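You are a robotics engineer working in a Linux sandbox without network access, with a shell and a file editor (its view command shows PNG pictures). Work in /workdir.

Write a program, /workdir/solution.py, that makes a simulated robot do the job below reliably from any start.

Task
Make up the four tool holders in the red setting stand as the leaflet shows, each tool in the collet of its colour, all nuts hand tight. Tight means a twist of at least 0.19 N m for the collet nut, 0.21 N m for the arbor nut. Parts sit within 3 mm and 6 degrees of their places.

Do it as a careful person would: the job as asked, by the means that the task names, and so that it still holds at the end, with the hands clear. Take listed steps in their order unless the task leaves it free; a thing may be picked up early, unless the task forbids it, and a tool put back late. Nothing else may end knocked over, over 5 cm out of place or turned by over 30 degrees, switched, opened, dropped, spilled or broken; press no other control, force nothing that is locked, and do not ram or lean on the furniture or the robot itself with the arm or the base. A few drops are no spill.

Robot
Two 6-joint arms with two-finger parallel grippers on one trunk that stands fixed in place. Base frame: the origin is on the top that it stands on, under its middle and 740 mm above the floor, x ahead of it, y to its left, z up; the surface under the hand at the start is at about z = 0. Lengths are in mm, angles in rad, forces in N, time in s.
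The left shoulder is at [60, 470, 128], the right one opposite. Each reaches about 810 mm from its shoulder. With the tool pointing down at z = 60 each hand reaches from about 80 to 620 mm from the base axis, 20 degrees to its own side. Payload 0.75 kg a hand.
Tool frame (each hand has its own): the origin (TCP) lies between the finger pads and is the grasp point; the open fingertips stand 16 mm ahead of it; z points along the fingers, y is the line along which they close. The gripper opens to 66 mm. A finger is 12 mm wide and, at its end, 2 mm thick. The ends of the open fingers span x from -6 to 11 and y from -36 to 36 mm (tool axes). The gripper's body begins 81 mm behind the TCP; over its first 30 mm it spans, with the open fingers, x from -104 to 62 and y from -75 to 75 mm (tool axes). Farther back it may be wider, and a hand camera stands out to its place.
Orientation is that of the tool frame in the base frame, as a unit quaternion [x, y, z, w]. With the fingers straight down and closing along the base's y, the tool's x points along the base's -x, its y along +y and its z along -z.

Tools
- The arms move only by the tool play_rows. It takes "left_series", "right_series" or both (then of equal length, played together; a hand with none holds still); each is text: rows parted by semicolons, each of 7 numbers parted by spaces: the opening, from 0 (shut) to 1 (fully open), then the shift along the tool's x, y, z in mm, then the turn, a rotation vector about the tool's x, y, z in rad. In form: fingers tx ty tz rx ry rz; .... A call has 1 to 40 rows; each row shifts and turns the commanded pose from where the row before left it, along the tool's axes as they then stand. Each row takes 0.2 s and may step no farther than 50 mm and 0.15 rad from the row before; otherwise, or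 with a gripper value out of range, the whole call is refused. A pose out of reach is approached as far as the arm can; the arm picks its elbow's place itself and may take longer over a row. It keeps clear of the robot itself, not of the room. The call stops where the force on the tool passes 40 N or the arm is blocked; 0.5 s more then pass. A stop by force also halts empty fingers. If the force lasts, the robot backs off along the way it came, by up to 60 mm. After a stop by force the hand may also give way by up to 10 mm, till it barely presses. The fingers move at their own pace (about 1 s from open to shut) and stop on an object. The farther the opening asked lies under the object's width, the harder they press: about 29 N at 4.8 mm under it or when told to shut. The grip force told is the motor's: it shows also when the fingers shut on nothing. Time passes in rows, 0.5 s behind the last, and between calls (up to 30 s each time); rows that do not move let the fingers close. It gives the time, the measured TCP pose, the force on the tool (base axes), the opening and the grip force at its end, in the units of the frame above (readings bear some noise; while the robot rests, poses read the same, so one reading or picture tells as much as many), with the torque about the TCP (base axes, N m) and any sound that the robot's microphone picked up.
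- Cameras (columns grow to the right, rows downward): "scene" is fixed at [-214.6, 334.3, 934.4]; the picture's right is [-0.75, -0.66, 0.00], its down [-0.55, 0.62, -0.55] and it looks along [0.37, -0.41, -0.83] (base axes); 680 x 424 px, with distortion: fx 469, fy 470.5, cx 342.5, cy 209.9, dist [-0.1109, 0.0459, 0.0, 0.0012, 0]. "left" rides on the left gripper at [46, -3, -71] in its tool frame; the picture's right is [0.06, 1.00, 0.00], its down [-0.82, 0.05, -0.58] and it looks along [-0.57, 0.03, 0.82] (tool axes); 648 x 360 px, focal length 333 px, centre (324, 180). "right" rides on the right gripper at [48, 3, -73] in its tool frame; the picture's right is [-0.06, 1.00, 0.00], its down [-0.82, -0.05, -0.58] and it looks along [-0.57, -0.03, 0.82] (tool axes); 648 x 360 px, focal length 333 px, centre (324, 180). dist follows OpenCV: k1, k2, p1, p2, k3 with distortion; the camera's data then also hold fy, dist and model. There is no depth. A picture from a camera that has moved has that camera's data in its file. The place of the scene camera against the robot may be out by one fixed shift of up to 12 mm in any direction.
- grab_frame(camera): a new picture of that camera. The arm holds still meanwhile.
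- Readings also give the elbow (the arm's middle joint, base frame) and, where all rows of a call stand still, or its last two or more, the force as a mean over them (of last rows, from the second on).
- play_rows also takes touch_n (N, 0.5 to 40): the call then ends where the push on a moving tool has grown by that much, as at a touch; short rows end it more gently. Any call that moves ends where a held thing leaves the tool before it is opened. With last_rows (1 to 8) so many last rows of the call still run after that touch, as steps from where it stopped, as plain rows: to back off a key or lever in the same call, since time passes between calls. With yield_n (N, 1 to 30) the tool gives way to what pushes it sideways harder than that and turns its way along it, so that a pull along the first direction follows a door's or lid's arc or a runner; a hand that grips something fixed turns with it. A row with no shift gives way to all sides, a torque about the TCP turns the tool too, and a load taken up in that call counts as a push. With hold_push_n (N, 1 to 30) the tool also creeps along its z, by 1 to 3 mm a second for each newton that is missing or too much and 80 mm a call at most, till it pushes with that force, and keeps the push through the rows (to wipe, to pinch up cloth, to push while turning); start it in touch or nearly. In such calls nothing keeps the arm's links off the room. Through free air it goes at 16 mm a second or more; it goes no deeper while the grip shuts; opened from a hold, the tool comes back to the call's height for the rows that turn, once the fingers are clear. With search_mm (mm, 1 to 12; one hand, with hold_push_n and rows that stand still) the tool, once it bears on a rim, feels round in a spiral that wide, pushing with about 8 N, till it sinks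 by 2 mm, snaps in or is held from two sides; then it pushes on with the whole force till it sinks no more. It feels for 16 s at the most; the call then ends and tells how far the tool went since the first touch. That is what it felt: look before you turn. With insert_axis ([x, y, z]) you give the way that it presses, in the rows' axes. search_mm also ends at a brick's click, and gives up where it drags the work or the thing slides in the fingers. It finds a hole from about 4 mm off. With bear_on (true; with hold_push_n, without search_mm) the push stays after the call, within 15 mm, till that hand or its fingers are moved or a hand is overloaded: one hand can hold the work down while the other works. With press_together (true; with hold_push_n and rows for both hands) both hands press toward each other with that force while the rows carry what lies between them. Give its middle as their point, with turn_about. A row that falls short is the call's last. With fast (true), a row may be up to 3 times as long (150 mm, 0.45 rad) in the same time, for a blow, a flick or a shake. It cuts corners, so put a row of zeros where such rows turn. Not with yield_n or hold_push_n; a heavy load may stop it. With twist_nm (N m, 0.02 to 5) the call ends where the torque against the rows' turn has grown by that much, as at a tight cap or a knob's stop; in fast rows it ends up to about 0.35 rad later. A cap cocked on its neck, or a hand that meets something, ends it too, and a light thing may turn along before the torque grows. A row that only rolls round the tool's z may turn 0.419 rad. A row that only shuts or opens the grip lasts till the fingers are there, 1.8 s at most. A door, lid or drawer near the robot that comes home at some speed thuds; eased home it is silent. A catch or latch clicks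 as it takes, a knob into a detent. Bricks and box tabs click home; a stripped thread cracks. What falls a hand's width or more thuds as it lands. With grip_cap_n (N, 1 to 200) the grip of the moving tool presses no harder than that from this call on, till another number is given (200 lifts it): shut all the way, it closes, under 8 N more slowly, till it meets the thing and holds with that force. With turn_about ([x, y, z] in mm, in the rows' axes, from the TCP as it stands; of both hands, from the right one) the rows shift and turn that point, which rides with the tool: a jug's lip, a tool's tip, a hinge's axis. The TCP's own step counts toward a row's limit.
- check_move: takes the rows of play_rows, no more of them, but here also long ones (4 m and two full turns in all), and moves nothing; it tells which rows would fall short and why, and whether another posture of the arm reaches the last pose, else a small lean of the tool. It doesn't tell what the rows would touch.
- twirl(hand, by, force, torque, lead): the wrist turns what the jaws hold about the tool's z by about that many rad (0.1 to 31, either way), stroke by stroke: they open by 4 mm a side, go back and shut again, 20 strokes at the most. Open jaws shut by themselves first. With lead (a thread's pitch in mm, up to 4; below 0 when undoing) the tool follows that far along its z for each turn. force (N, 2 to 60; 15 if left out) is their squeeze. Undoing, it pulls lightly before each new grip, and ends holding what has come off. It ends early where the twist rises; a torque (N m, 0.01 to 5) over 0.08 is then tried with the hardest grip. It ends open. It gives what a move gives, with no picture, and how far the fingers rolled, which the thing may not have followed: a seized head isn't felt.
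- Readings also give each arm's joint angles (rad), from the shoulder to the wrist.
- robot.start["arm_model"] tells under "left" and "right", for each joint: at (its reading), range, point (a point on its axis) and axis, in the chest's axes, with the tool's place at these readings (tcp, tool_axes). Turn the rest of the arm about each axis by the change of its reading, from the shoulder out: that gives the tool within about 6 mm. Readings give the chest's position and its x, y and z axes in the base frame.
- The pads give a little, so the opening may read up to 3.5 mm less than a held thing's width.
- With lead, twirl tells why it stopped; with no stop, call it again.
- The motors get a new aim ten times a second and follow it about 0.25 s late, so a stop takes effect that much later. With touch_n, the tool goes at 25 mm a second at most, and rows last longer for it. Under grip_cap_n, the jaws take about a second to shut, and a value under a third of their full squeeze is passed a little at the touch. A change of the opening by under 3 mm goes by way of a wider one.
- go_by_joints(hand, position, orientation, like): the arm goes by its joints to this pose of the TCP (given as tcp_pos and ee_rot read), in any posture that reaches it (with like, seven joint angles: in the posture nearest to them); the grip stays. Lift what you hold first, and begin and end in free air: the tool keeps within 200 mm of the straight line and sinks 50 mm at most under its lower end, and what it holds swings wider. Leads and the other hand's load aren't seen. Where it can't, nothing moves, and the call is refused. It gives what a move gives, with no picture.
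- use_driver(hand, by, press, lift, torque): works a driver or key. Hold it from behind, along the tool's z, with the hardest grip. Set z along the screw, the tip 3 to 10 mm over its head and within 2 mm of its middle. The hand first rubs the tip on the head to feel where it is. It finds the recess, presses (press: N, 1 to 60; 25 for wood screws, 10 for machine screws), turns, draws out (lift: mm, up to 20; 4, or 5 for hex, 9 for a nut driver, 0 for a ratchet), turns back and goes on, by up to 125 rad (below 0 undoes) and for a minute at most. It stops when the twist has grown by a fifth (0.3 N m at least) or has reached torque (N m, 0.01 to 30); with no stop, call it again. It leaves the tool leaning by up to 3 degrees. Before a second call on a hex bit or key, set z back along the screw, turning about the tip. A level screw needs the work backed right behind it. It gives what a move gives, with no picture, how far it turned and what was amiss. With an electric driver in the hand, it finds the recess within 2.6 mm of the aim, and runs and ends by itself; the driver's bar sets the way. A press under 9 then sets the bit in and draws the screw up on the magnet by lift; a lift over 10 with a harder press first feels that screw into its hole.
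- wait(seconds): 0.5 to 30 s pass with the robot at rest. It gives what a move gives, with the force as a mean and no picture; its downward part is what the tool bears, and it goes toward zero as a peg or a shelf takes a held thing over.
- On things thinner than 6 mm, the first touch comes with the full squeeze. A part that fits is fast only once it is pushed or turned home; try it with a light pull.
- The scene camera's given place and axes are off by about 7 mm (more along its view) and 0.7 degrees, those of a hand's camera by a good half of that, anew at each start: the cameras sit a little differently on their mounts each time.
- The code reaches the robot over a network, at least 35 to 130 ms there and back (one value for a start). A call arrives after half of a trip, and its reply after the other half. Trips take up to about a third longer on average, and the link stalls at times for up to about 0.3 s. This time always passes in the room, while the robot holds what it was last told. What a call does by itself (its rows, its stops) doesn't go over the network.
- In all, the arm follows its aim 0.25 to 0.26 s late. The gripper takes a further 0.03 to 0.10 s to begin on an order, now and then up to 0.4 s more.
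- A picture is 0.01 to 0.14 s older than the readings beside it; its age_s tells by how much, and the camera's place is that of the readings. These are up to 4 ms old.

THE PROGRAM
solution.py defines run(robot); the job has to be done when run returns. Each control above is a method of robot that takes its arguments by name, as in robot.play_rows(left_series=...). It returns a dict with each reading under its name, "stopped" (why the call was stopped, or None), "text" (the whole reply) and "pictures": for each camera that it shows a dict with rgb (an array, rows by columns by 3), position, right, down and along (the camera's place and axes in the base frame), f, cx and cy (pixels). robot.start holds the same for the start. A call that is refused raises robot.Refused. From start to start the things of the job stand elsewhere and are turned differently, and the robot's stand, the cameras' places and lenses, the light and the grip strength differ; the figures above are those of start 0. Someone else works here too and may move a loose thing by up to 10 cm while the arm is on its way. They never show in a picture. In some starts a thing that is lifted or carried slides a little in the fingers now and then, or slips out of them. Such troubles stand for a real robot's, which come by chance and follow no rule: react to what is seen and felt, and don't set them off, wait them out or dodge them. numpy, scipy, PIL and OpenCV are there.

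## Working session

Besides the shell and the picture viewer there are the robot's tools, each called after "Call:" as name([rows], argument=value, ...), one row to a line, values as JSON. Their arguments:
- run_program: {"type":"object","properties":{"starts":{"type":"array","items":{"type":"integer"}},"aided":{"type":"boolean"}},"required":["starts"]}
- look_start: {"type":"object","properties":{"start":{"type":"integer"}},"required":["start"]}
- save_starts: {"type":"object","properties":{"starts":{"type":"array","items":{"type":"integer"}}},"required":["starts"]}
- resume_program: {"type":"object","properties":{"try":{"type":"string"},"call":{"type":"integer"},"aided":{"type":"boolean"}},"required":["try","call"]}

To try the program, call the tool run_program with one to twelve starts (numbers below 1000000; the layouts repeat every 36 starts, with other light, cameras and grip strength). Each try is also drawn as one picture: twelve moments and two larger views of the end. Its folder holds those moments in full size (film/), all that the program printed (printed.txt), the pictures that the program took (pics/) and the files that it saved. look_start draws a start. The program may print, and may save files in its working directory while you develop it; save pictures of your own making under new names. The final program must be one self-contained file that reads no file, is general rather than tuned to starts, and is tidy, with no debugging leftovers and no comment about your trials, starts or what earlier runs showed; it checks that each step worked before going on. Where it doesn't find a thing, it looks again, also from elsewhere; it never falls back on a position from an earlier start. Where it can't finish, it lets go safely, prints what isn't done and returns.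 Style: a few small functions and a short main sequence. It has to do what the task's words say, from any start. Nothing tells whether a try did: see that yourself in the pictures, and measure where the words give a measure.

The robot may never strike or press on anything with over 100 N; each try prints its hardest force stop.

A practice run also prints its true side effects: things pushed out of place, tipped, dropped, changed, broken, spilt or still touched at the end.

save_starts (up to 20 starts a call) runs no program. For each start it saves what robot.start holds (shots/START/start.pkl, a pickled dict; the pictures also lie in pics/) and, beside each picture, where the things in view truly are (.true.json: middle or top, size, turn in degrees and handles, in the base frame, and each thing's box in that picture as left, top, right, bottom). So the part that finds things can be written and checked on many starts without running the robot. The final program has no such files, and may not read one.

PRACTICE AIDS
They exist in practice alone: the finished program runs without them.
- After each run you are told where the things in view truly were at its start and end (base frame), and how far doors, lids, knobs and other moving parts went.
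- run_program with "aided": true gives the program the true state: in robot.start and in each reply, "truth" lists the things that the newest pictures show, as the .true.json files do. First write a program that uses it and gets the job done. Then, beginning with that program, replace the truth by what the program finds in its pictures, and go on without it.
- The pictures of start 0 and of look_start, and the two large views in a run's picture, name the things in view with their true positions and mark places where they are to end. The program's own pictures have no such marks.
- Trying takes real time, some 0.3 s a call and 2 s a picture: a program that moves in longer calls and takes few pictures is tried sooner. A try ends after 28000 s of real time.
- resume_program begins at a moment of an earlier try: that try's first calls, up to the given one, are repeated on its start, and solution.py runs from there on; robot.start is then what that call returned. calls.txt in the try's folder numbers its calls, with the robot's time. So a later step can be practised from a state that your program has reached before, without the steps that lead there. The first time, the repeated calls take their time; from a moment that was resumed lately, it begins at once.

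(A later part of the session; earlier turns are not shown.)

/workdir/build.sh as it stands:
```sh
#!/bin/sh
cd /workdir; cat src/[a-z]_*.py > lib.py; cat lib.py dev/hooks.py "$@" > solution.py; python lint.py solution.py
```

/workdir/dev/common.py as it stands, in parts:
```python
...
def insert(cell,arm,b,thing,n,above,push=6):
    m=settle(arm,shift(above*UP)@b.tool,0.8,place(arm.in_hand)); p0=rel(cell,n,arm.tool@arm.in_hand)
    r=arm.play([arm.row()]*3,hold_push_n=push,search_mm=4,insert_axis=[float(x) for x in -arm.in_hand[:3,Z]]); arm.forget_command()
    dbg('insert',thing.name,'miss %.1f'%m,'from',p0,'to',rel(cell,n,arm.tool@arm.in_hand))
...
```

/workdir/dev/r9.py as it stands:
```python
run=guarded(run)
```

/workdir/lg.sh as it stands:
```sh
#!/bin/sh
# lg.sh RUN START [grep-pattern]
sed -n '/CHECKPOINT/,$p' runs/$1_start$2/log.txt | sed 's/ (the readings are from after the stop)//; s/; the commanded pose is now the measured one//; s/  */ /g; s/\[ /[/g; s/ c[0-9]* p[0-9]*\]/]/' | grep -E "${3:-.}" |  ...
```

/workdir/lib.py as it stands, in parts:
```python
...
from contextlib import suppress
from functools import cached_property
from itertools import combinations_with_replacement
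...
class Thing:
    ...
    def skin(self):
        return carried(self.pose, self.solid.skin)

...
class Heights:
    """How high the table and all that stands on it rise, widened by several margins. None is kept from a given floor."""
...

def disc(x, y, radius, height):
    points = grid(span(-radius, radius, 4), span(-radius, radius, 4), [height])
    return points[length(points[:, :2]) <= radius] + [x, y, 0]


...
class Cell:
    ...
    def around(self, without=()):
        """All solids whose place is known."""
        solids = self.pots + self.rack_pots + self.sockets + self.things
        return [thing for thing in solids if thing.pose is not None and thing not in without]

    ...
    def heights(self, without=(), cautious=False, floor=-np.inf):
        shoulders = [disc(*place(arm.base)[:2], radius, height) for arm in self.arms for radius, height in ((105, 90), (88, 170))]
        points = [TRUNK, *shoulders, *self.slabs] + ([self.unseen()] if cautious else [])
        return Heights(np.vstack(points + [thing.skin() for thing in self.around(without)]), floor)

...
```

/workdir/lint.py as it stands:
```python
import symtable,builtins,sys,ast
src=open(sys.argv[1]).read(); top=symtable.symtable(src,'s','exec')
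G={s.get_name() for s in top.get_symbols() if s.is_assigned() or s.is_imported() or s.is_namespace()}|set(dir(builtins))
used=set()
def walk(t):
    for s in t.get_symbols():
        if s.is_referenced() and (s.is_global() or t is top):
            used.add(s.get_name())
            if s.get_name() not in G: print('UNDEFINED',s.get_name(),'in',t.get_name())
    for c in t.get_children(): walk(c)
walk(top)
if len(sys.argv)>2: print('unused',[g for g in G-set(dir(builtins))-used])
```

Call:
run_program(starts=[28,30,31,36,37,38,39,40,41,42], aided=true)

```text
start 28: the program ran to its end; ended at 1881 s after 1796 calls; force stops 0; side effects: none; picture: runs/029_start28/film.png
truly, at the start (base frame, mm): collet chuck middle [162.0, 57.0, 22.0], turned -96.0 degrees; yellow collet middle [131.0, -125.0, 17.0], turned 175.0 degrees; drill middle [449.0, -490.0, 56.0], turned -89.0 degrees; collet chuck middle [337.0, 75.0, 20.0], turned -155.0 degrees; reamer middle [447.0, -346.0, 58.0], turned -89.0 degrees; collet chuck middle [175.0, 227.0, 22.0], turned 106.0 degrees; end mill middle [448.0, -418.0, 50.0], turned -89.0 degrees; brush arbor middle [376.0, 184.0, 22.0], turned -99.0 degrees; spacer sleeve middle [244.0, -321.0, 32.0], turned -89.0 degrees; deburring brush middle [245.0, -391.0, 31.0], turned -89.0 degrees; brush washer middle [246.0, -464.0, 29.0], turned -89.0 degrees; collet nut middle [327.0, -348.0, 35.0], turned -89.0 degrees; collet nut middle [328.0, -420.0, 35.0], turned -89.0 degrees; collet nut middle [343.0, -505.0, 35.0], turned -65.0 degrees; arbor nut middle [247.0, -523.0, 31.0], turned -89.0 degrees; collet board middle [340.0, -420.0, 12.0], turned -89.0 degrees
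truly, at the end (base frame, mm): collet chuck middle [245.0, 57.0, 77.0], turned -91.0 degrees; yellow collet middle [245.0, 57.0, 135.0], turned 179.0 degrees; drill middle [245.0, 58.0, 166.0], turned 0.0 degrees; collet chuck middle [245.0, -112.0, 77.0], turned -91.0 degrees; blue collet middle [245.0, -28.0, 135.0], turned -167.0 degrees; reamer middle [245.0, -28.0, 168.0], turned -33.0 degrees; collet chuck middle [245.0, -28.0, 77.0], turned -91.0 degrees; green collet middle [245.0, -112.0, 135.0], turned 55.0 degrees; end mill middle [245.0, -112.0, 160.0], turned -34.0 degrees; brush arbor middle [245.0, -197.0, 91.0], turned 89.0 degrees; spacer sleeve middle [245.0, -197.0, 126.0], turned -69.0 degrees; deburring brush middle [245.0, -197.0, 141.0], turned -47.0 degrees; brush washer middle [245.0, -197.0, 152.0], turned -2.0 degrees; collet nut middle [245.0, -28.0, 142.0], turned 110.0 degrees; collet nut middle [245.0, 57.0, 142.0], turned 127.0 degrees; collet nut middle [245.0, -112.0, 142.0], turned 149.0 degrees
Starting over: the chuck was not where it had been
Starting over: the right arm cannot reach
Starting over: the right hand was stopped
Starting over: the right hand was stopped
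Starting over: the right hand was stopped
Starting over: the right hand was stopped
Starting over: the right hand was stopped
Starting over: the right hand was stopped
Starting over: the right hand was stopped
All four holders are made up.

start 30: the program ran to its end; ended at 1726 s after 1716 calls; force stops 0; side effects: none; picture: runs/029_start30/film.png
truly, at the start (base frame, mm): collet chuck middle [104.0, 92.0, 23.0], turned 13.0 degrees; yellow collet middle [186.0, -232.0, 17.0], turned 156.0 degrees; collet chuck middle [207.0, 141.0, 22.0], turned 31.0 degrees; blue collet middle [217.0, -569.0, 17.0], turned 76.0 degrees; reamer middle [453.0, -323.0, 58.0], turned -90.0 degrees; collet chuck middle [185.0, 46.0, 22.0], turned 61.0 degrees; green collet middle [561.0, -441.0, 17.0], turned -175.0 degrees; end mill middle [453.0, -395.0, 50.0], turned -90.0 degrees; brush arbor middle [173.0, 299.0, 22.0], turned 102.0 degrees; spacer sleeve middle [250.0, -295.0, 32.0], turned -90.0 degrees; deburring brush middle [237.0, -356.0, 31.0], turned 7.0 degrees; brush washer middle [250.0, -438.0, 29.0], turned -90.0 degrees; collet nut middle [332.0, -302.0, 35.0], turned 162.0 degrees; collet nut middle [333.0, -395.0, 35.0], turned -90.0 degrees; collet nut middle [376.0, -461.0, 35.0], turned -55.0 degrees; arbor nut middle [250.0, -497.0, 31.0], turned -90.0 degrees
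truly, at the end (base frame, mm): collet chuck middle [295.0, 57.0, 77.0], turned 89.0 degrees; yellow collet middle [295.0, 58.0, 135.0], turned 178.0 degrees; drill middle [295.0, 58.0, 166.0], turned -3.0 degrees; collet chuck middle [295.0, -27.0, 77.0], turned -91.0 degrees; blue collet middle [295.0, -28.0, 135.0], turned 163.0 degrees; reamer middle [295.0, -27.0, 168.0], turned 15.0 degrees; collet chuck middle [295.0, -112.0, 77.0], turned -91.0 degrees; green collet middle [295.0, -112.0, 135.0], turned -117.0 degrees; end mill middle [295.0, -113.0, 160.0], turned -100.0 degrees; brush arbor middle [295.0, -198.0, 91.0], turned -91.0 degrees; deburring brush middle [295.0, -198.0, 141.0], turned 30.0 degrees; brush washer middle [295.0, -198.0, 152.0], turned -86.0 degrees; collet nut middle [295.0, -27.0, 142.0], turned -40.0 degrees; collet nut middle [295.0, -112.0, 142.0], turned 66.0 degrees; collet nut middle [295.0, 57.0, 142.0], turned 131.0 degrees; arbor nut middle [295.0, -198.0, 164.0], turned 154.0 degrees
Starting over: the arbor does not show in the hand
Putting down: the arbor does not show in the hand
Starting over: the right arm was stopped on its way
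Starting over: the right arm was stopped on its way
Starting over: the right arm was stopped on its way
All four holders are made up.

start 31: the program ran to its end; ended at 1999 s after 2132 calls; force stops 0; side effects: none; picture: runs/029_start31/film.png
truly, at the start (base frame, mm): collet chuck middle [370.0, 443.0, 22.0], turned -158.0 degrees; yellow collet middle [536.0, -159.0, 17.0], turned -43.0 degrees; drill middle [453.0, -417.0, 56.0], turned -90.0 degrees; collet chuck middle [382.0, 345.0, 22.0], turned 5.0 degrees; blue collet middle [500.0, -489.0, 17.0], turned -50.0 degrees; reamer middle [453.0, -273.0, 58.0], turned -90.0 degrees; collet chuck middle [193.0, 157.0, 22.0], turned 70.0 degrees; end mill middle [453.0, -345.0, 50.0], turned -90.0 degrees; brush arbor middle [445.0, 124.0, 22.0], turned -97.0 degrees; spacer sleeve middle [250.0, -245.0, 32.0], turned -90.0 degrees; deburring brush middle [266.0, -308.0, 31.0], turned -78.0 degrees; brush washer middle [312.0, -423.0, 29.0], turned -119.0 degrees; collet nut middle [333.0, -273.0, 35.0], turned -90.0 degrees; collet nut middle [333.0, -345.0, 35.0], turned -90.0 degrees; collet nut middle [395.0, -397.0, 35.0], turned -163.0 degrees; arbor nut middle [250.0, -447.0, 31.0], turned -90.0 degrees
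truly, at the end (base frame, mm): collet chuck middle [295.0, 23.0, 77.0], turned 89.0 degrees; yellow collet middle [295.0, 108.0, 135.0], turned -62.0 degrees; drill middle [295.0, 109.0, 166.0], turned 114.0 degrees; collet chuck middle [295.0, -62.0, 77.0], turned -91.0 degrees; blue collet middle [295.0, 23.0, 135.0], turned -63.0 degrees; reamer middle [296.0, 23.0, 168.0], turned -61.0 degrees; collet chuck middle [295.0, 108.0, 77.0], turned -91.0 degrees; end mill middle [295.0, -62.0, 160.0], turned -45.0 degrees; brush arbor middle [295.0, -148.0, 91.0], turned 89.0 degrees; spacer sleeve middle [295.0, -148.0, 126.0], turned -158.0 degrees; deburring brush middle [295.0, -148.0, 141.0], turned -20.0 degrees; brush washer middle [295.0, -148.0, 152.0], turned -30.0 degrees; collet nut middle [295.0, 23.0, 142.0], turned 86.0 degrees; collet nut middle [295.0, -62.0, 142.0], turned 140.0 degrees; collet nut middle [295.0, 108.0, 142.0], turned 103.0 degrees; arbor nut middle [295.0, -148.0, 164.0], turned 165.0 degrees
Starting over: the left arm was stopped on its way
Starting over: the blue collet has slipped out
Starting over: the right hand was stopped
Starting over: the right arm was stopped on its way
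Starting over: the drill was not where it had been
Starting over: the drill was not where it had been
Starting over: the drill was not where it had been
Starting over: the left hand was stopped
Starting over: the right hand was stopped
Starting over: the right hand was stopped
Starting over: the right hand was stopped
Starting over: the right arm was stopped on its way
All four holders are made up.

start 36: the program ran to its end; ended at 1530 s after 1448 calls; force stops 0; side effects: none; picture: runs/029_start36/film.png
truly, at the start (base frame, mm): collet chuck middle [167.0, 158.0, 22.0], turned -90.0 degrees; yellow collet middle [491.0, -497.0, 17.0], turned -177.0 degrees; drill middle [415.0, -369.0, 56.0], turned -88.0 degrees; collet chuck middle [185.0, 236.0, 22.0], turned 129.0 degrees; blue collet middle [502.0, -370.0, 17.0], turned 143.0 degrees; reamer middle [410.0, -225.0, 58.0], turned -88.0 degrees; collet chuck middle [376.0, -5.0, 20.0], turned 145.0 degrees; green collet middle [438.0, -116.0, 17.0], turned -142.0 degrees; end mill middle [412.0, -297.0, 50.0], turned -88.0 degrees; brush arbor middle [373.0, 217.0, 23.0], turned -111.0 degrees; spacer sleeve middle [206.0, -205.0, 32.0], turned -88.0 degrees; deburring brush middle [208.0, -275.0, 31.0], turned -88.0 degrees; brush washer middle [211.0, -348.0, 29.0], turned -88.0 degrees; collet nut middle [356.0, -210.0, 35.0], turned 162.0 degrees; collet nut middle [293.0, -302.0, 35.0], turned -88.0 degrees; collet nut middle [307.0, -393.0, 35.0], turned -164.0 degrees
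truly, at the end (base frame, mm): collet chuck middle [295.0, -12.0, 77.0], turned 89.0 degrees; yellow collet middle [295.0, 158.0, 135.0], turned 73.0 degrees; drill middle [295.0, 158.0, 166.0], turned 165.0 degrees; collet chuck middle [295.0, 73.0, 77.0], turned -91.0 degrees; blue collet middle [295.0, 72.0, 135.0], turned 59.0 degrees; reamer middle [295.0, 72.0, 168.0], turned -43.0 degrees; collet chuck middle [295.0, 158.0, 77.0], turned -91.0 degrees; end mill middle [295.0, -13.0, 160.0], turned -128.0 degrees; brush arbor middle [295.0, -98.0, 91.0], turned 89.0 degrees; spacer sleeve middle [295.0, -98.0, 126.0], turned -111.0 degrees; deburring brush middle [295.0, -98.0, 141.0], turned -82.0 degrees; brush washer middle [295.0, -98.0, 152.0], turned -78.0 degrees; collet nut middle [295.0, -12.0, 142.0], turned -20.0 degrees; collet nut middle [295.0, 158.0, 142.0], turned -146.0 degrees; collet nut middle [295.0, 73.0, 142.0], turned 127.0 degrees; arbor nut middle [295.0, -98.0, 164.0], turned 80.0 degrees
All four holders are made up.

start 37: the program ran to its end; ended at 1508 s after 1439 calls; force stops 0; side effects: none; picture: runs/029_start37/film.png
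truly, at the start (base frame, mm): collet chuck middle [354.0, 326.0, 22.0], turned 114.0 degrees; yellow collet middle [165.0, -159.0, 17.0], turned -92.0 degrees; drill middle [435.0, -464.0, 56.0], turned -90.0 degrees; collet chuck middle [216.0, 7.0, 22.0], turned -85.0 degrees; blue collet middle [511.0, -454.0, 17.0], turned 13.0 degrees; reamer middle [435.0, -320.0, 58.0], turned -90.0 degrees; collet chuck middle [403.0, 3.0, 20.0], turned 42.0 degrees; green collet middle [392.0, -564.0, 17.0], turned -131.0 degrees; end mill middle [435.0, -392.0, 50.0], turned -90.0 degrees; brush arbor middle [77.0, 214.0, 22.0], turned 165.0 degrees; spacer sleeve middle [232.0, -292.0, 32.0], turned -90.0 degrees; deburring brush middle [242.0, -355.0, 31.0], turned 163.0 degrees; brush washer middle [232.0, -435.0, 29.0], turned -90.0 degrees; collet nut middle [369.0, -310.0, 35.0], turned 139.0 degrees; collet nut middle [315.0, -392.0, 35.0], turned -90.0 degrees; collet nut middle [294.0, -484.0, 35.0], turned 151.0 degrees
truly, at the end (base frame, mm): collet chuck middle [295.0, -27.0, 77.0], turned 89.0 degrees; yellow collet middle [295.0, 58.0, 135.0], turned -91.0 degrees; drill middle [295.0, 58.0, 166.0], turned -11.0 degrees; collet chuck middle [295.0, 58.0, 77.0], turned 89.0 degrees; blue collet middle [295.0, -27.0, 135.0], turned 109.0 degrees; reamer middle [295.0, -27.0, 168.0], turned -54.0 degrees; collet chuck middle [295.0, -112.0, 77.0], turned 89.0 degrees; green collet middle [296.0, -112.0, 135.0], turned 59.0 degrees; end mill middle [296.0, -112.0, 160.0], turned -4.0 degrees; brush arbor middle [295.0, -197.0, 91.0], turned 89.0 degrees; deburring brush middle [295.0, -197.0, 141.0], turned -138.0 degrees; brush washer middle [295.0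, -197.0, 152.0], turned -53.0 degrees; collet nut middle [295.0, -27.0, 142.0], turned -28.0 degrees; collet nut middle [295.0, 58.0, 142.0], turned 135.0 degrees; collet nut middle [295.0, -112.0, 142.0], turned -23.0 degrees; arbor nut middle [295.0, -197.0, 164.0], turned 126.0 degrees
Starting over: the right arm was stopped on its way
Starting over: the right arm was stopped on its way
All four holders are made up.

start 38: the program ran to its end; ended at 1669 s after 1703 calls; force stops 1, the hardest at 52 N; side effects: none; picture: runs/029_start38/film.png
truly, at the start (base frame, mm): collet chuck middle [500.0, 309.0, 22.0], turned 32.0 degrees; yellow collet middle [408.0, 54.0, 17.0], turned 147.0 degrees; drill middle [453.0, -317.0, 56.0], turned -90.0 degrees; collet chuck middle [184.0, 298.0, 22.0], turned 112.0 degrees; blue collet middle [156.0, -295.0, 17.0], turned 151.0 degrees; reamer middle [453.0, -173.0, 58.0], turned -90.0 degrees; collet chuck middle [171.0, 90.0, 22.0], turned 73.0 degrees; green collet middle [442.0, -17.0, 17.0], turned -168.0 degrees; end mill middle [453.0, -245.0, 50.0], turned -90.0 degrees; brush arbor middle [375.0, 237.0, 22.0], turned -54.0 degrees; spacer sleeve middle [389.0, -206.0, 32.0], turned 102.0 degrees; deburring brush middle [250.0, -215.0, 31.0], turned -90.0 degrees; brush washer middle [250.0, -288.0, 29.0], turned -90.0 degrees; collet nut middle [333.0, -173.0, 35.0], turned -90.0 degrees; collet nut middle [326.0, -255.0, 35.0], turned -77.0 degrees; collet nut middle [333.0, -317.0, 35.0], turned -90.0 degrees
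truly, at the end (base frame, mm): collet chuck middle [295.0, 122.0, 77.0], turned -91.0 degrees; drill middle [295.0, 207.0, 166.0], turned -167.0 degrees; collet chuck middle [295.0, 207.0, 77.0], turned 89.0 degrees; reamer middle [296.0, 123.0, 168.0], turned 70.0 degrees; collet chuck middle [295.0, 38.0, 77.0], turned 89.0 degrees; green collet middle [295.0, 38.0, 135.0], turned -154.0 degrees; end mill middle [295.0, 38.0, 160.0], turned -54.0 degrees; brush arbor middle [295.0, -47.0, 91.0], turned -91.0 degrees; spacer sleeve middle [295.0, -47.0, 126.0], turned 123.0 degrees; deburring brush middle [295.0, -47.0, 141.0], turned -84.0 degrees; brush washer middle [295.0, -47.0, 152.0], turned -120.0 degrees; collet nut middle [295.0, 207.0, 142.0], turned 96.0 degrees; collet nut middle [295.0, 122.0, 142.0], turned 50.0 degrees; collet nut middle [295.0, 38.0, 142.0], turned 97.0 degrees; arbor nut middle [295.0, -47.0, 164.0], turned 146.0 degrees; holder carrier middle [337.0, 368.0, 40.0], turned -92.0 degrees
Starting over: the left arm was stopped on its way
Starting over: the right hand was stopped
All four holders are made up.

start 39: the program ran to its end; ended at 1753 s after 1727 calls; force stops 0; side effects: none; picture: runs/029_start39/film.png
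truly, at the start (base frame, mm): collet chuck middle [423.0, 271.0, 22.0], turned -147.0 degrees; yellow collet middle [371.0, -28.0, 17.0], turned 0.0 degrees; drill middle [443.0, -275.0, 56.0], turned -91.0 degrees; collet chuck middle [312.0, 593.0, 23.0], turned 34.0 degrees; blue collet middle [598.0, -165.0, 17.0], turned -53.0 degrees; reamer middle [446.0, -131.0, 58.0], turned -91.0 degrees; collet chuck middle [441.0, 147.0, 22.0], turned 132.0 degrees; green collet middle [476.0, -368.0, 17.0], turned -62.0 degrees; end mill middle [444.0, -203.0, 50.0], turned -91.0 degrees; brush arbor middle [194.0, 233.0, 22.0], turned -72.0 degrees; spacer sleeve middle [222.0, -112.0, 32.0], turned -7.0 degrees; deburring brush middle [242.0, -169.0, 31.0], turned -91.0 degrees; brush washer middle [241.0, -242.0, 29.0], turned -91.0 degrees; collet nut middle [326.0, -129.0, 35.0], turned -91.0 degrees; collet nut middle [324.0, -201.0, 35.0], turned -91.0 degrees; collet nut middle [300.0, -280.0, 35.0], turned 28.0 degrees
truly, at the end (base frame, mm): collet chuck middle [295.0, 258.0, 77.0], turned 89.0 degrees; drill middle [294.0, 257.0, 166.0], turned 176.0 degrees; collet chuck middle [295.0, 87.0, 77.0], turned 89.0 degrees; blue collet middle [296.0, 173.0, 135.0], turned -90.0 degrees; reamer middle [296.0, 173.0, 168.0], turned 168.0 degrees; collet chuck middle [295.0, 173.0, 77.0], turned -91.0 degrees; green collet middle [295.0, 88.0, 135.0], turned -32.0 degrees; end mill middle [295.0, 88.0, 160.0], turned 173.0 degrees; brush arbor middle [295.0, 3.0, 91.0], turned 89.0 degrees; spacer sleeve middle [295.0, 3.0, 126.0], turned -39.0 degrees; deburring brush middle [295.0, 3.0, 141.0], turned -93.0 degrees; brush washer middle [295.0, 3.0,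 152.0], turned -85.0 degrees; collet nut middle [295.0, 87.0, 142.0], turned 49.0 degrees; collet nut middle [295.0, 258.0, 142.0], turned 140.0 degrees; collet nut middle [295.0, 173.0, 142.0], turned 163.0 degrees; arbor nut middle [295.0, 3.0, 164.0], turned 83.0 degrees
Starting over: the arbor was not where it had been
Starting over: the left hand was stopped
Starting over: the left arm was stopped on its way
All four holders are made up.

start 40: the program did not end by itself; ended at 221 s after 168 calls; force stops 0; side effects: none; picture: runs/029_start40/film.png
truly, at the start (base frame, mm): collet chuck middle [259.0, 296.0, 22.0], turned -13.0 degrees; yellow collet middle [182.0, 103.0, 17.0], turned -64.0 degrees; drill middle [422.0, -308.0, 56.0], turned -89.0 degrees; collet chuck middle [439.0, 484.0, 22.0], turned -177.0 degrees; blue collet middle [462.0, 116.0, 17.0], turned 176.0 degrees; reamer middle [419.0, -164.0, 58.0], turned -89.0 degrees; collet chuck middle [174.0, 207.0, 22.0], turned -16.0 degrees; green collet middle [303.0, -473.0, 17.0], turned -47.0 degrees; end mill middle [421.0, -236.0, 50.0], turned -89.0 degrees; brush arbor middle [240.0, 390.0, 22.0], turned 79.0 degrees; spacer sleeve middle [216.0, -140.0, 32.0], turned -89.0 degrees; deburring brush middle [217.0, -210.0, 31.0], turned -89.0 degrees; brush washer middle [219.0, -283.0, 29.0], turned -89.0 degrees; collet nut middle [299.0, -167.0, 35.0], turned -89.0 degrees; collet nut middle [301.0, -238.0, 35.0], turned -89.0 degrees; collet nut middle [316.0, -304.0, 35.0], turned -45.0 degrees
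truly, at the end (base frame, mm): collet chuck middle [259.0, 296.0, 22.0], turned -13.0 degrees; yellow collet middle [182.0, 103.0, 17.0], turned -64.0 degrees; drill middle [422.0, -308.0, 56.0], turned -89.0 degrees; blue collet middle [462.0, 116.0, 17.0], turned 176.0 degrees; reamer middle [419.0, -164.0, 58.0], turned -89.0 degrees; collet chuck middle [174.0, 207.0, 22.0], turned -16.0 degrees; green collet middle [303.0, -473.0, 17.0], turned -47.0 degrees; end mill middle [421.0, -236.0, 50.0], turned -89.0 degrees; brush arbor middle [240.0, 390.0, 22.0], turned 79.0 degrees; spacer sleeve middle [216.0, -140.0, 32.0], turned -89.0 degrees; deburring brush middle [217.0, -210.0, 31.0], turned -89.0 degrees; brush washer middle [219.0, -283.0, 29.0], turned -89.0 degrees; collet nut middle [299.0, -167.0, 35.0], turned -89.0 degrees; collet nut middle [301.0, -238.0, 35.0], turned -89.0 degrees; collet nut middle [316.0, -304.0, 35.0], turned -45.0 degrees; arbor nut middle [220.0, -342.0, 31.0], turned -89.0 degrees

start 41: the program ran to its end; ended at 1483 s after 1455 calls; force stops 0; side effects: none; picture: runs/029_start41/film.png
truly, at the start (base frame, mm): collet chuck middle [349.0, 171.0, 22.0], turned 24.0 degrees; yellow collet middle [333.0, -395.0, 17.0], turned -1.0 degrees; drill middle [403.0, -317.0, 56.0], turned -90.0 degrees; collet chuck middle [325.0, 308.0, 22.0], turned 170.0 degrees; reamer middle [403.0, -173.0, 58.0], turned -90.0 degrees; collet chuck middle [405.0, 357.0, 23.0], turned -81.0 degrees; green collet middle [366.0, 31.0, 17.0], turned 7.0 degrees; end mill middle [403.0, -245.0, 50.0], turned -90.0 degrees; brush arbor middle [391.0, 437.0, 22.0], turned -90.0 degrees; spacer sleeve middle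 [200.0, -145.0, 32.0], turned -90.0 degrees; deburring brush middle [200.0, -215.0, 31.0], turned -90.0 degrees; brush washer middle [200.0, -288.0, 29.0], turned -90.0 degrees; collet nut middle [254.0, -149.0, 35.0], turned 86.0 degrees; collet nut middle [283.0, -245.0, 35.0], turned -90.0 degrees; collet nut middle [283.0, -317.0, 35.0], turned -90.0 degrees; arbor nut middle [228.0, -340.0, 31.0], turned -94.0 degrees
truly, at the end (base frame, mm): collet chuck middle [245.0, 122.0, 77.0], turned -91.0 degrees; yellow collet middle [245.0, 208.0, 135.0], turned -31.0 degrees; drill middle [244.0, 208.0, 166.0], turned 176.0 degrees; collet chuck middle [245.0, 207.0, 77.0], turned -91.0 degrees; blue collet middle [245.0, 123.0, 135.0], turned 88.0 degrees; reamer middle [245.0, 123.0, 168.0], turned 178.0 degrees; collet chuck middle [245.0, 38.0, 77.0], turned -91.0 degrees; end mill middle [245.0, 38.0, 160.0], turned -64.0 degrees; brush arbor middle [245.0, -48.0, 91.0], turned 89.0 degrees; spacer sleeve middle [245.0, -48.0, 126.0], turned 42.0 degrees; deburring brush middle [245.0, -48.0, 141.0], turned -85.0 degrees; brush washer middle [245.0, -48.0, 152.0], turned -94.0 degrees; collet nut middle [245.0, 38.0, 142.0], turned -95.0 degrees; collet nut middle [245.0, 207.0, 142.0], turned 96.0 degrees; collet nut middle [245.0, 122.0, 142.0], turned 103.0 degrees; arbor nut middle [245.0, -48.0, 164.0], turned 86.0 degrees
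Starting over: the chuck was not where it had been
All four holders are made up.

start 42: the program ran to its end; ended at 2412 s after 2304 calls; force stops 0; side effects: none; picture: runs/029_start42/film.png
truly, at the start (base frame, mm): collet chuck middle [309.0, 292.0, 23.0], turned -106.0 degrees; yellow collet middle [348.0, -6.0, 17.0], turned 19.0 degrees; drill middle [432.0, -350.0, 56.0], turned -92.0 degrees; collet chuck middle [429.0, 341.0, 22.0], turned -173.0 degrees; blue collet middle [212.0, -454.0, 17.0], turned 126.0 degrees; reamer middle [436.0, -206.0, 58.0], turned -92.0 degrees; collet chuck middle [139.0, 225.0, 22.0], turned 136.0 degrees; green collet middle [526.0, -211.0, 17.0], turned -41.0 degrees; end mill middle [434.0, -278.0, 50.0], turned -92.0 degrees; brush arbor middle [328.0, 208.0, 22.0], turned -39.0 degrees; spacer sleeve middle [234.0, -172.0, 32.0], turned -92.0 degrees; deburring brush middle [232.0, -242.0, 31.0], turned -92.0 degrees; brush washer middle [230.0, -315.0, 29.0], turned -92.0 degrees; collet nut middle [321.0, -186.0, 35.0], turned 92.0 degrees; collet nut middle [314.0, -275.0, 35.0], turned -92.0 degrees; collet nut middle [381.0, -332.0, 35.0], turned 109.0 degrees
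truly, at the end (base frame, mm): collet chuck middle [245.0, 207.0, 77.0], turned -91.0 degrees; yellow collet middle [245.0, 208.0, 135.0], turned -8.0 degrees; drill middle [245.0, 208.0, 166.0], turned -176.0 degrees; collet chuck middle [245.0, 122.0, 77.0], turned 89.0 degrees; blue collet middle [245.0, 123.0, 135.0], turned 28.0 degrees; reamer middle [245.0, 122.0, 168.0], turned -150.0 degrees; collet chuck middle [245.0, 37.0, 77.0], turned 89.0 degrees; green collet middle [245.0, 38.0, 135.0], turned 165.0 degrees; end mill middle [245.0, 38.0, 160.0], turned -66.0 degrees; brush arbor middle [245.0, -48.0, 91.0], turned -91.0 degrees; spacer sleeve middle [245.0, -48.0, 126.0], turned -69.0 degrees; deburring brush middle [245.0, -48.0, 141.0], turned -79.0 degrees; brush washer middle [245.0, -48.0, 152.0], turned -70.0 degrees; collet nut middle [245.0, 207.0, 142.0], turned 30.0 degrees; collet nut middle [245.0, 122.0, 142.0], turned -72.0 degrees; collet nut middle [245.0, 37.0, 142.0], turned 150.0 degrees
Starting over: the chuck cannot be given as it is held
Putting down: there is no place for the chuck
Starting over: the chuck was not where it had been
Starting over: the chuck cannot be given as it is held
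Putting down: there is no place for the chuck
Starting over: the left arm was stopped on its way
Starting over: the right arm was stopped on its way
All four holders are made up.
```

```bash
cd /workdir; tail -5 runs/029_start40/log.txt | cut -c1-200; cat runs/029_start40/printed.txt | tail; tail -3 runs/029_start40/calls.txt | cut -c1-200; dmesg 2>/dev/null | tail -5; python summ.py 029
```

```text
[ 203.2 c153 p35] holder chuck lead -0.12 [260.16 294.44  22.36]
[ 203.2 c153 p35] holder chuck lead -0.14 [440.93 480.79  22.22]
[ 203.2 c153 p35] SEARCH reamer
[ 213.1 c160 p36] follow up reamer 0.49 [ 420.55 -165.89   54.92]
[ 220.8 c168 p38] found reamer 0.44 [ 419.72 -165.9    57.85] [0.   0.01 1.  ]
166 216.5 s check_move
167 220.8 s play_rows
168 220.9 s grab_frame
029_start28 done 17 1881.1 c1796 p219  cpu 332 rss 869   {'SEARCH': 6, 'the chuck was not where it had been': 1, 'the right arm cannot reach': 1, 'the right hand was stopped': 7, 'felt in': 1} tw [0.74, 0.55, 0.56, 0.49]
029_start30 done 17 1725.8 c1716 p176  cpu 215 rss 860   {'the arbor does not show in the hand': 1, 'in recover the arbor does not show in the hand': 1, 'SEARCH': 3, 'felt in': 1, 'INJECTED DROP': 2, 'the right arm was stopped on its way': 3} tw [0.53, 0.5, 0.49, 0.4]
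029_start31 done 17 1999.1 c2132 p227  cpu 231 rss 845 BAD ['TRUE arbor nut [265.0, -436.0, 88.0] yaw -76.0 tilt 0'] {'SEARCH': 12, 'left the tool': 6, 'the left arm was stopped on its way': 1, 'the blue collet has slipped out': 1, 'the right hand was stopped': 4, 'INJECTED DROP': 2, 'the right arm was stopped on its way': 2, 'felt in': 2, 'not in': 2, 'the drill was not where it had been': 3, 'the left hand was stopped': 1} tw [0.46, 0.55, 0.47, 0.43]
029_start36 done 17 1529.8 c1448 p136  cpu 173 rss 804   {'felt in': 2} tw [0.59, 0.57, 0.53, 0.5]
029_start37 done 17 1508.3 c1439 p151  cpu 174 rss 865 BAD ['TRUE arbor nut [234.0, -495.0, 88.0] yaw -89.0 tilt 0'] {'left the tool': 2, 'the right arm was stopped on its way': 2, 'SEARCH': 2} tw [0.5, 0.62, 0.47, 0.5]
029_start38 done 17 1669.1 c1703 p158  cpu 162 rss 821   {'SEARCH': 4, 'felt in': 2, 'not in': 1, 'the left arm was stopped on its way': 1, 'left the tool': 1, 'the right hand was stopped': 1} tw [0.49, 0.45, 0.44, 0.12, 0.37]
029_start39 done 17 1753.1 c1727 p192  cpu 166 rss 389   {'SEARCH': 4, 'the arbor was not where it had been': 1, 'left the tool': 2, 'the left hand was stopped': 1, 'the left arm was stopped on its way': 1} tw [0.61, 0.52, 0.65, 0.48]
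029_start40 done 0  220.8 c168 p38 [ 220.8 c168 p38] found reamer   {'SEARCH': 1} tw []
029_start41 done 17 1483.2 c1455 p151  cpu 144 rss 681   {'SEARCH': 1, 'the chuck was not where it had been': 1, 'felt in': 2} tw [0.54, 0.5, 0.48, 0.49]
029_start42 done 17 2412.1 c2304 p304  cpu 414 rss 877   {'the chuck cannot be given as it is held': 2, 'in recover there is no place for the chuck': 2, 'SEARCH': 7, 'the chuck was not where it had been': 1, 'not in': 1, 'felt in': 2, 'left the tool': 2, 'the left arm was stopped on its way': 1, 'the right arm was stopped on its way': 1} tw [0.67, 0.58, 0.46, 0.44]
```

```bash
cd /workdir && cat > tmp/e74.py <<'EOF'
import sys; sys.path.insert(0,'.'); from ed import *
sub('a','from functools import cached_property','from functools import cached_property, lru_cache')
sub('e','''def disc(''','''@lru_cache(maxsize=3)
def shared_heights(packed_points, floor):
    return Heights(np.frombuffer(packed_points).reshape(-1, 3), floor)


def disc(''')
sub('f','return Heights(np.vstack(points + [thing.skin() for thing in self.around(without)]), floor)','return shared_heights(np.vstack(points + [thing.skin() for thing in self.around(without)]).tobytes(), floor)')
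EOF
python tmp/e74.py; ./build.sh dev/r9.py >/dev/null; python t78.py | grep plan | cut -c1-30,180-; cat > ctx.sh <<'EOF'
#!/bin/sh
# ctx.sh RUN START pattern before after [width]
sed 's/ (the readings are from after the stop)//; s/; the commanded pose is now the measured one//; s/  */ /g; s/\[ /[/g; s/ c[0-9]* p[0-9]*\]/]/' runs/$1_start$2/log.txt | grep -v "${7:-CHECK}" | grep -E -B${4:-5} -A${5:-2} "$3" | cut -c1-${6:-200}
EOF
chmod +x ctx.sh; ./ctx.sh 029 28 "cannot reach|hand was stopped" 4 0 260 XXX | head -70
```

```text
027_start28 green collet plan 1, 0.71, 0.  ])) 4.6s
028_start28 green collet plan , 0.71, 0.  ])) 5.1s
027_start25 chuck plan inf Non
[509.8] TRUE collet chuck [245.0, 59.0, 94.0] yaw -15.0 tilt 0 [31.0, 157.0]
[511.5] let go [0.73 1.1 1.91]
[522.9] look chuck pic [74] match 0.64 [-0.58 -0.91 0.15] at [238.59 55.54 91.14] [-0.01 0. 1. ]
[522.9] look chuck pic [74] match 0.64 [-0.58 -0.91 0.15] at [238.59 55.54 91.14] [-0.01 0. 1. ]
[522.9] TROUBLE the right arm cannot reach
--
[723.8] PLAN green collet cost 65.2 take 40.2 from [208.51 -555.15 11.69] to [318.05 -11.95 12.5 ] [0.71 0.71 0. ]
[736.4] look green collet pic [100] match 0.40 [0.26 -3.67 0.03] at [193.39 -551.9 10.65] [0.91 -0.41 0.06]
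[736.4] look green collet pic [99, 100] match 0.33 [0.29 -3.74 -0.03] at [193.6 -551.82 9.53] [0.9 -0.42 0.13]
[736.4] CHECK right hand would fall short: row 1, 2 (row 1: the arm would meet the robot's body; short by 7.0 mm and 0.017 rad; no clear posture reaches the last pose from here; it does with the tool turned by [0.052, 0.192, 0.175] rad about the base axes)
[736.4] TROUBLE the right hand was stopped
--
[749.7] TRUE green collet [217.0, -557.0, 11.0] yaw 37.0 tilt 82 [-7.0, 29.0]
[749.7] PLAN green collet cost 40.1 take 16.5 from [208.98 -558.7 11.68] to [318.05 -11.95 12.5 ] [0.71 0.71 0. ]
[761.0] look green collet pic [101, 102] match 0.48 [0.39 -0.29 0.26] at [193.9 -552.5 9.98] [0.92 -0.38 0.12]
[761.0] CHECK right hand would fall short: row 2 (row 2: the arm would meet the robot's body; short by 10.0 mm and 0.017 rad; no clear posture reaches the last pose from here; it does with the tool turned by [-0.14, 0.209, 0.07] rad about the base axes)
[761.0] TROUBLE the right hand was stopped
--
[772.7] PLAN green collet cost 55.6 take 30.6 from [209.31 -557.75 11.56] to [318.05 -11.95 12.5 ] [0.71 0.71 0. ]
[783.8] look green collet pic [104] match 0.40 [-0.36 -1.07 0.15] at [193.65 -551.73 10.65] [0.91 -0.42 0.06]
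[783.8] look green collet pic [103, 104] match 0.37 [0.04 0.17 -0.1 ] at [193.98 -550.8 9.58] [0.91 -0.4 0.11]
[783.8] CHECK right hand would fall short: row 2 (row 2: the arm would meet the robot's body; short by 12.0 mm and 0.0 rad; no clear posture reaches the last pose from here; it does with the tool turned by [0.052, 0.192, 0.175] rad about the base axes)
[783.8] TROUBLE the right hand was stopped
--
[986.4] TRUE green collet [206.0, -553.0, 11.0] yaw 13.0 tilt 82 [-7.0, 29.0]
[986.4] PLAN green collet cost 68.7 take 43.8 from [198.09 -554.76 12.59] to [318.05 -11.95 12.5 ] [0.71 0.71 0. ]
[1000.3] look green collet pic [147, 148] match 0.45 [0.37 0.21 -0.7 ] at [187.24 -542.07 9.84] [0.66 -0.74 0.12]
[1000.3] CHECK right hand would fall short: row 1, 2 (row 1: the arm would meet the robot's body; short by 4.0 mm and 0.0 rad; no clear posture reaches the last pose from here; it does with the tool turned by [0.157, 0.14, -0.157] rad about the base axes)
[1000.3] TROUBLE the right hand was stopped
--
[1010.9] PLAN green collet cost 66.9 take 43.3 from [196.49 -553.52 11.57] to [318.05 -11.95 12.5 ] [0.71 0.71 0. ]
[1021.1] look green collet pic [150] match 0.43 [0.07 0.13 0.18] at [185.57 -540.58 10.78] [0.65 -0.76 0.06]
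[1021.1] look green collet pic [149, 150] match 0.41 [0.15 0.09 0.12] at [185.76 -540.55 10.51] [0.64 -0.76 0.07]
[1021.1] CHECK right hand would fall short: row 1, 2 (row 1: the arm would meet the robot's body; short by 9.0 mm and 0.017 rad; no clear posture reaches the last pose from here; it does with the tool turned by [-0.175, 0.192, -0.017] rad about the base axes)
[1021.1] TROUBLE the right hand was stopped
--
[1031.8] TRUE green collet [206.0, -553.0, 11.0] yaw 13.0 tilt 82 [-7.0, 29.0]
[1031.8] PLAN green collet cost 58.5 take 33.6 from [195.43 -553.44 11.78] to [318.05 -11.95 12.5 ] [0.71 0.71 0. ]
[1042.3] look green collet pic [151, 152] match 0.50 [-0.89 -1.73 -0.13] at [184.05 -541.98 10.37] [0.62 -0.78 0.08]
[1042.3] CHECK right hand would fall short: row 1, 2 (row 1: the arm would meet the robot's body; short by 6.0 mm and 0.017 rad; no clear posture reaches the last pose from here; it does with the tool turned by [0.157, 0.14, -0.157] rad about the base axes)
[1042.3] TROUBLE the right hand was stopped
--
[1098.1] PLAN green collet cost 61.0 take 37.5 from [194.13 -552.99 11.45] to [318.05 -11.95 12.5 ] [0.71 0.71 0. ]
[1116.1] look green collet pic [159] match 0.47 [-1.23 0.56 0.27] at [184.88 -537.58 10.64] [0.47 -0.88 0.06]
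[1116.1] look green collet pic [158, 159] match 0.42 [-0. 0.08 -0.2 ] at [186.25 -538.17 8.69] [0.47 -0.87 0.15]
[1116.1] CHECK right hand would fall short: row 1, 2 (row 1: the arm would meet the robot's body; short by 9.0 mm and 0.017 rad; no clear posture reaches the last pose from here; it does with the tool turned by [-0.14, 0.209, -0.035] rad about the base axes)
[1116.1] TROUBLE the right hand was stopped
```

```bash
cd /workdir && ./lg.sh 029 28 "SHOVE|TRUE green|settle|SEARCH|found|gripped|gone|follow" 170 | awk '$1>"[784" || $1 ~ /^\[1[01]/' | grep -E "^\[(7[89]|[89][0-9]|1[01][0-9][0-9]|12[0-3][0-9])" | head -70
```

```text
[795.2] TRUE green collet [217.0, -557.0, 11.0] yaw 37.0 tilt 82 [-7.0, 29.0]
[795.2] SHOVE green collet right cost 0.7 [-49.47 -21.69 0. ] tool [251.02 -564.21 18.06] [-0.46 0.46 -0.76]
[811.3] settle 1 [-0.58 -0.53 0.85]
[816.9] TRUE green collet [206.0, -553.0, 11.0] yaw 13.0 tilt 82 [-7.0, 29.0]
[816.9] SEARCH green collet
[821.7] follow up green collet 0.27 [201.86 -564.52 12.24]
[963.9] SEARCH green collet
[971.9] follow up green collet 0.50 [203.5 -561.86 13.08]
[978.2] found green collet 0.41 [197.37 -553.73 12.67] [0.65 -0.75 0.1 ]
[986.4] TRUE green collet [206.0, -553.0, 11.0] yaw 13.0 tilt 82 [-7.0, 29.0]
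[1010.9] TRUE green collet [206.0, -553.0, 11.0] yaw 13.0 tilt 82 [-7.0, 29.0]
[1031.8] TRUE green collet [206.0, -553.0, 11.0] yaw 13.0 tilt 82 [-7.0, 29.0]
[1055.0] TRUE green collet [206.0, -553.0, 11.0] yaw 13.0 tilt 82 [-7.0, 29.0]
[1055.0] SHOVE green collet right cost 0.7 [-50.14 -20.09 0. ] tool [237.53 -565.25 17.98] [-0.46 0.46 -0.76]
[1067.2] settle 2 [0.34 -0.85 0.15]
[1072.8] TRUE green collet [202.0, -552.0, 11.0] yaw 0.0 tilt 82 [-7.0, 29.0]
[1072.8] SEARCH green collet
[1079.8] follow up green collet 0.44 [199.9 -562.68 13.23]
[1088.0] found green collet 0.36 [193.33 -553.91 12.26] [0.54 -0.84 0.11]
[1098.1] TRUE green collet [202.0, -552.0, 11.0] yaw 0.0 tilt 82 [-7.0, 29.0]
[1127.7] TRUE green collet [202.0, -552.0, 11.0] yaw 0.0 tilt 82 [-7.0, 29.0]
[1138.3] settle 1 [0.67 -0.81 -1.58]
[1142.3] settle 4 [-0.17 -0.09 -1.82]
[1143.3] gripped green collet right h 26 tilt 45 gap 23.7
[1145.1] TRUE green collet [202.0, -549.0, 67.0] yaw 2.0 tilt 82 [49.0, 85.0]
[1150.9] TRUE green collet [242.0, -115.0, 170.0] yaw 53.0 tilt 2 [152.0, 187.0]
[1151.9] settle 1 [0.18 -0.39 -1.35]
[1154.2] TRUE green collet [244.0, -113.0, 142.0] yaw 52.0 tilt 2 [124.0, 159.0]
[1159.4] TRUE green collet [244.0, -113.0, 135.0] yaw 53.0 tilt 0 [118.0, 152.0]
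[1166.9] settle 1 [-1.43 0.19 -0.59]
[1169.1] settle 2 [0.33 -1.12 -1.01]
[1170.2] gripped drill right h 74 tilt 24 gap 6.3
[1180.7] settle 5 [-0.33 0.49 1.1 ]
```

```bash
cd /workdir && ./ctx.sh 029 31 "TROUBLE" 3 0 230 "XXX\|settle" | cut -c1-210 | head -64
```

```text
[424.3] believed [190.83 155.32 78.15] tilt 90.4
[424.3] TRUE collet chuck [194.0, 154.0, 79.0] yaw -69.0 tilt 91 [57.0, 101.0]
[426.9] CALL play_rows [] stopped stopped in row 9 (left hand): the held thing left the tool | F[2.3, -2.2, 0.9] T[0.04, 0.09, 0.01] gap 0.2
[426.9] TROUBLE the left arm was stopped on its way
--
[657.2] look blue collet pic [87] match 0.53 [-1.03 0.57 0.16] at [497.41 -487.56 1.17] [-0.01 0. 1. ]
[657.2] look blue collet pic [86, 87] match 0.57 [-0.06 0.02 0.16] at [498.39 -488.06 1.17] [-0.01 -0. 1. ]
[661.8] gripped blue collet right h 31 tilt 12 gap 24.3
[663.6] TROUBLE the blue collet has slipped out
--
[722.0] look green collet pic [97] match 0.55 [-0.79 1.62 0.28] at [90.27 -354.64 0.66] [-0. 0. 1.]
[722.0] look green collet pic [96, 97] match 0.54 [-0.97 1.16 0.58] at [90.07 -355.13 0.96] [0. 0. 1.]
[722.0] CHECK right hand would fall short: row 1, 2 (row 1: the arm would meet the robot's body; short by 9.0 mm and 0.0 rad; no clear posture reaches the last pose from here)
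[722.0] TROUBLE the right hand was stopped
--
[738.8] TRUE green collet [92.0, -356.0, 72.0] yaw 48.0 tilt 0 [55.0, 89.0]
[741.5] INJECTED DROP green collet [238.16 -126.9 214.45]
[742.4] SOUND heard: thud, thud F[-1.9, -5.1, -2.1] T[0.06, -0.02, -0.06] gap 38.1
[743.8] TROUBLE the right arm was stopped on its way
--
[907.5] SEARCH drill
[910.8] follow up drill 0.45 [334.63 67.58 15.15]
[920.6] found drill 0.23 [336.17 66.89 20.06] [0.92 -0.14 -0.36]
[920.6] TROUBLE the drill was not where it had been
--
[985.5] SEARCH drill
[985.5] follow up drill 0.40 [391.78 71.12 3.77]
[996.0] found drill 0.40 [366.75 76.89 51.02] [0.3 -0.82 -0.48]
[996.0] TROUBLE the drill was not where it had been
--
[1017.3] SEARCH drill
[1017.3] follow up drill 0.31 [391.05 72.48 4.01]
[1027.9] found drill 0.38 [392.02 71.3 4.12] [0.07 -1. 0.04]
[1027.9] TROUBLE the drill was not where it had been
--
[1057.7] target share 0.00 [0. 0. 0.]
[1061.5] slid to 28 [0.5 -0.04 29.48]
[1062.7] CALL play_rows [] stopped stopped in row 3 (left hand): the held thing left the tool | F[-0.5, 1.5, -0.8] T[-0.06, 0.0, -0.02] gap 0.2
[1062.7] TROUBLE the left hand was stopped
--
[1500.7] look collet nut pic [180, 181] match 0.58 [1.16 -0.59 0.53] at [330.62 -343.31 24.79] [0. 0. 1.]
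[1506.0] gripped collet nut right h 20 tilt 0 gap 41.7
[1508.4] CALL play_rows [] stopped stopped in row 6 (right hand): the held thing left the tool | F[-0.2, 0.1, -0.2] T[-0.05, 0.0, -0.01] gap 0.1
[1508.4] TROUBLE the right hand was stopped
--
[1535.7] look collet nut pic [185, 186] match 0.55 [0.28 0.96 0.58] at [331.63 -342.46 24.96] [-0. -0. 1.]
[1540.2] gripped collet nut right h 20 tilt 0 gap 42.4
[1542.5] CALL play_rows [] stopped stopped in row 6 (right hand): the held thing left the tool | F[0.5, 1.0, 0.0] T[-0.06, 0.06, 0.03] gap 0.3
[1542.5] TROUBLE the right hand was stopped
--
[1693.7] look spacer pic [195, 196] match 0.50 [0.62 -0.51 0.69] at [248.07 -243.39 24.64] [-0. 0. 1.]
[1698.3] gripped spacer right h 19 tilt 0 gap 28.0
[1700.6] CALL play_rows [] stopped stopped in row 6 (right hand): the held thing left the tool | F[0.0, 0.9, 0.6] T[-0.03, 0.02, 0.01] gap 0.1
[1700.6] TROUBLE the right hand was stopped
--
[1826.1] believed [249.31 -446.78 85.74] tilt 0.6
[1826.1] TRUE arbor nut [251.0, -448.0, 86.0] yaw -90.0 tilt 0 [79.0, 93.0]
[1827.6] INJECTED DROP arbor nut [261.79 -436.6 136.99]
[1829.9] TROUBLE the right arm was stopped on its way
```

```bash
cd /workdir && ./ctx.sh 029 38 "40 N" 22 14 200 | head -60
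```

```text
(no output)
```

```bash
cd /workdir && grep -n "stopped stopped" runs/029_start38/log.txt | grep -v "torque grew" | cut -c1-250; ./ctx.sh 029 38 "stopped on its way" 26 14 200 | head -60
```

```text
631:[1408.7 c1445 p145]   CALL play_rows [] stopped stopped in row 6 (right hand): the held thing left the tool; the commanded pose is now the measured one |  F[0.9, 0.8, 1.6] T[0.0, 0.0, -0.01] gap 0.0
715:[1607.2 c1625 p157]   CALL play_rows [] stopped stopped in row 8 (right hand): the force on the tool passed its limit at 52 N (the readings are from after the stop); the commanded pose is now the measured one |  F[3.7, 2.1, 1.4] T[0.04, 0.03, -0.
[1136.0] tighten [0. 0.08 0.19 0.37 0.45] gap 40.9
[1138.1] TRUE collet nut [295.0, 122.0, 142.0] yaw 50.0 tilt 0 [131.0, 153.0]
[1144.8] look collet nut pic [123] match 0.65 [0.67 -0.52 0.01] at [300.11 121.48 131.01] [0.01 0.01 1. ]
[1144.8] TRUE collet nut [295.0, 122.0, 142.0] yaw 50.0 tilt 0 [131.0, 153.0]
[1144.8] SEAT collet nut [-0.09 -0.26 0.01] tilt 0.6
[1144.8] DONE collet nut 1
[1153.3] look collet nut pic [124] match 0.62 [1.41 -4.11 -0.32] at [334.75 -318.37 23.56] [0. 0. 1.]
[1153.3] TRUE collet nut [333.0, -317.0, 35.0] yaw -90.0 tilt 0 [24.0, 46.0]
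[1153.3] PLAN collet nut cost 3.0 take 0.0 from [334.76 -318.34 34.36] to [170. 0. 0.] [0. 0. 1.]
[1155.6] look collet nut pic [125] match 0.60 [1.41 0.54 0.18] at [336.15 -317.82 23.73] [0. 0. 1.]
[1155.6] look collet nut pic [124, 125] match 0.61 [1.56 0.75 0. ] at [336.3 -317.62 23.56] [0. 0. 1.]
[1157.0] settle 1 [0.14 -0.73 -1.12]
[1158.5] settle 1 [0.12 -0.38 -0.83]
[1160.2] gripped collet nut right h 20 tilt 0 gap 42.2
[1162.0] load collet nut pic 126 share 0.64 gap 42.2 [-0.05 0. -0. 0.65 -0.37 0.06]
[1162.0] believed [338.24 -317.73 91.56] tilt 0.3
[1162.0] TRUE collet nut [335.0, -317.0, 92.0] yaw -90.0 tilt 0 [81.0, 103.0]
[1168.5] load collet nut pic 127 share 0.68 gap 42.2 [-0.05 -0.02 -0. 0.08 -0.08 -0.12]
[1168.5] believed [165.01 -0.71 55.93] tilt 0.3
[1168.5] TRUE collet nut [159.0, -3.0, 54.0] yaw -45.0 tilt 1 [43.0, 66.0]
[1173.4] settle 5 [-0.29 0.33 0.31]
[1174.3] slid to 0 [-0.62 0.7 1.48]
[1174.3] put at [-0.62 0.7 1.48]
[1174.3] TRUE collet nut [164.0, -1.0, 11.0] yaw -45.0 tilt 0 [0.0, 22.0]
[1176.0] let go [-1. 0.72 1.49]
[1187.4] CALL play_rows [] stopped None | left hand out of reach, approached as far as the arm can: row 10 (row 10: the arm can't take that pose from this posture; short by 8.0 mm and 0.035 rad) F[0.0
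[1187.4] TROUBLE the left arm was stopped on its way
[1189.2] CALL play_rows [] stopped None | left hand out of reach, approached as far as the arm can: row 1 (row 1: the arm can't take that pose from this posture; short by 6.0 mm and 0.017 rad) F[0.5, 
[1197.4] look collet nut pic [128] match 0.42 [-2.23 0.11 -0.47] at [167.77 0.12 -0.47] [-0. -0. 1.]
[1197.4] TRUE collet nut [164.0, 0.0, 11.0] yaw -45.0 tilt 0 [0.0, 22.0]
[1197.4] PLAN collet nut cost 0.0 take 0.0 from [167.77 0.11 10.33] to [299.93 36.74 137. ] [0. 0. 1.]
[1203.1] look collet nut pic [129] match 0.54 [0.5 -1.25 -0.01] at [168.27 -1.13 -0.47] [-0. -0. 1.]
[1203.1] look collet nut pic [128, 129] match 0.54 [0.2 -0.59 0.4 ] at [167.96 -0.48 -0.07] [0. -0. 1.]
[1205.2] settle 2 [0.46 0.3 -3.35]
[1206.5] settle 1 [-1.42 -0.09 0.04]
[1208.2] gripped collet nut left h 20 tilt 0 gap 42.1
[1210.0] load collet nut pic 130 share 0.58 gap 42.1 [-0.15 -0.02 0. -1.01 0.21 1.06]
[1210.0] believed [166.68 -0.53 62.91] tilt 0.1
[1210.0] TRUE collet nut [162.0, 0.0, 64.0] yaw -45.0 tilt 0 [53.0, 75.0]
[1215.7] load collet nut pic 131 share 0.60 gap 42.1 [-0.04 -0.05 0. 0.1 0.07 -0.41]
[1215.7] believed [301.93 31.77 222.41] tilt 0.3
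```

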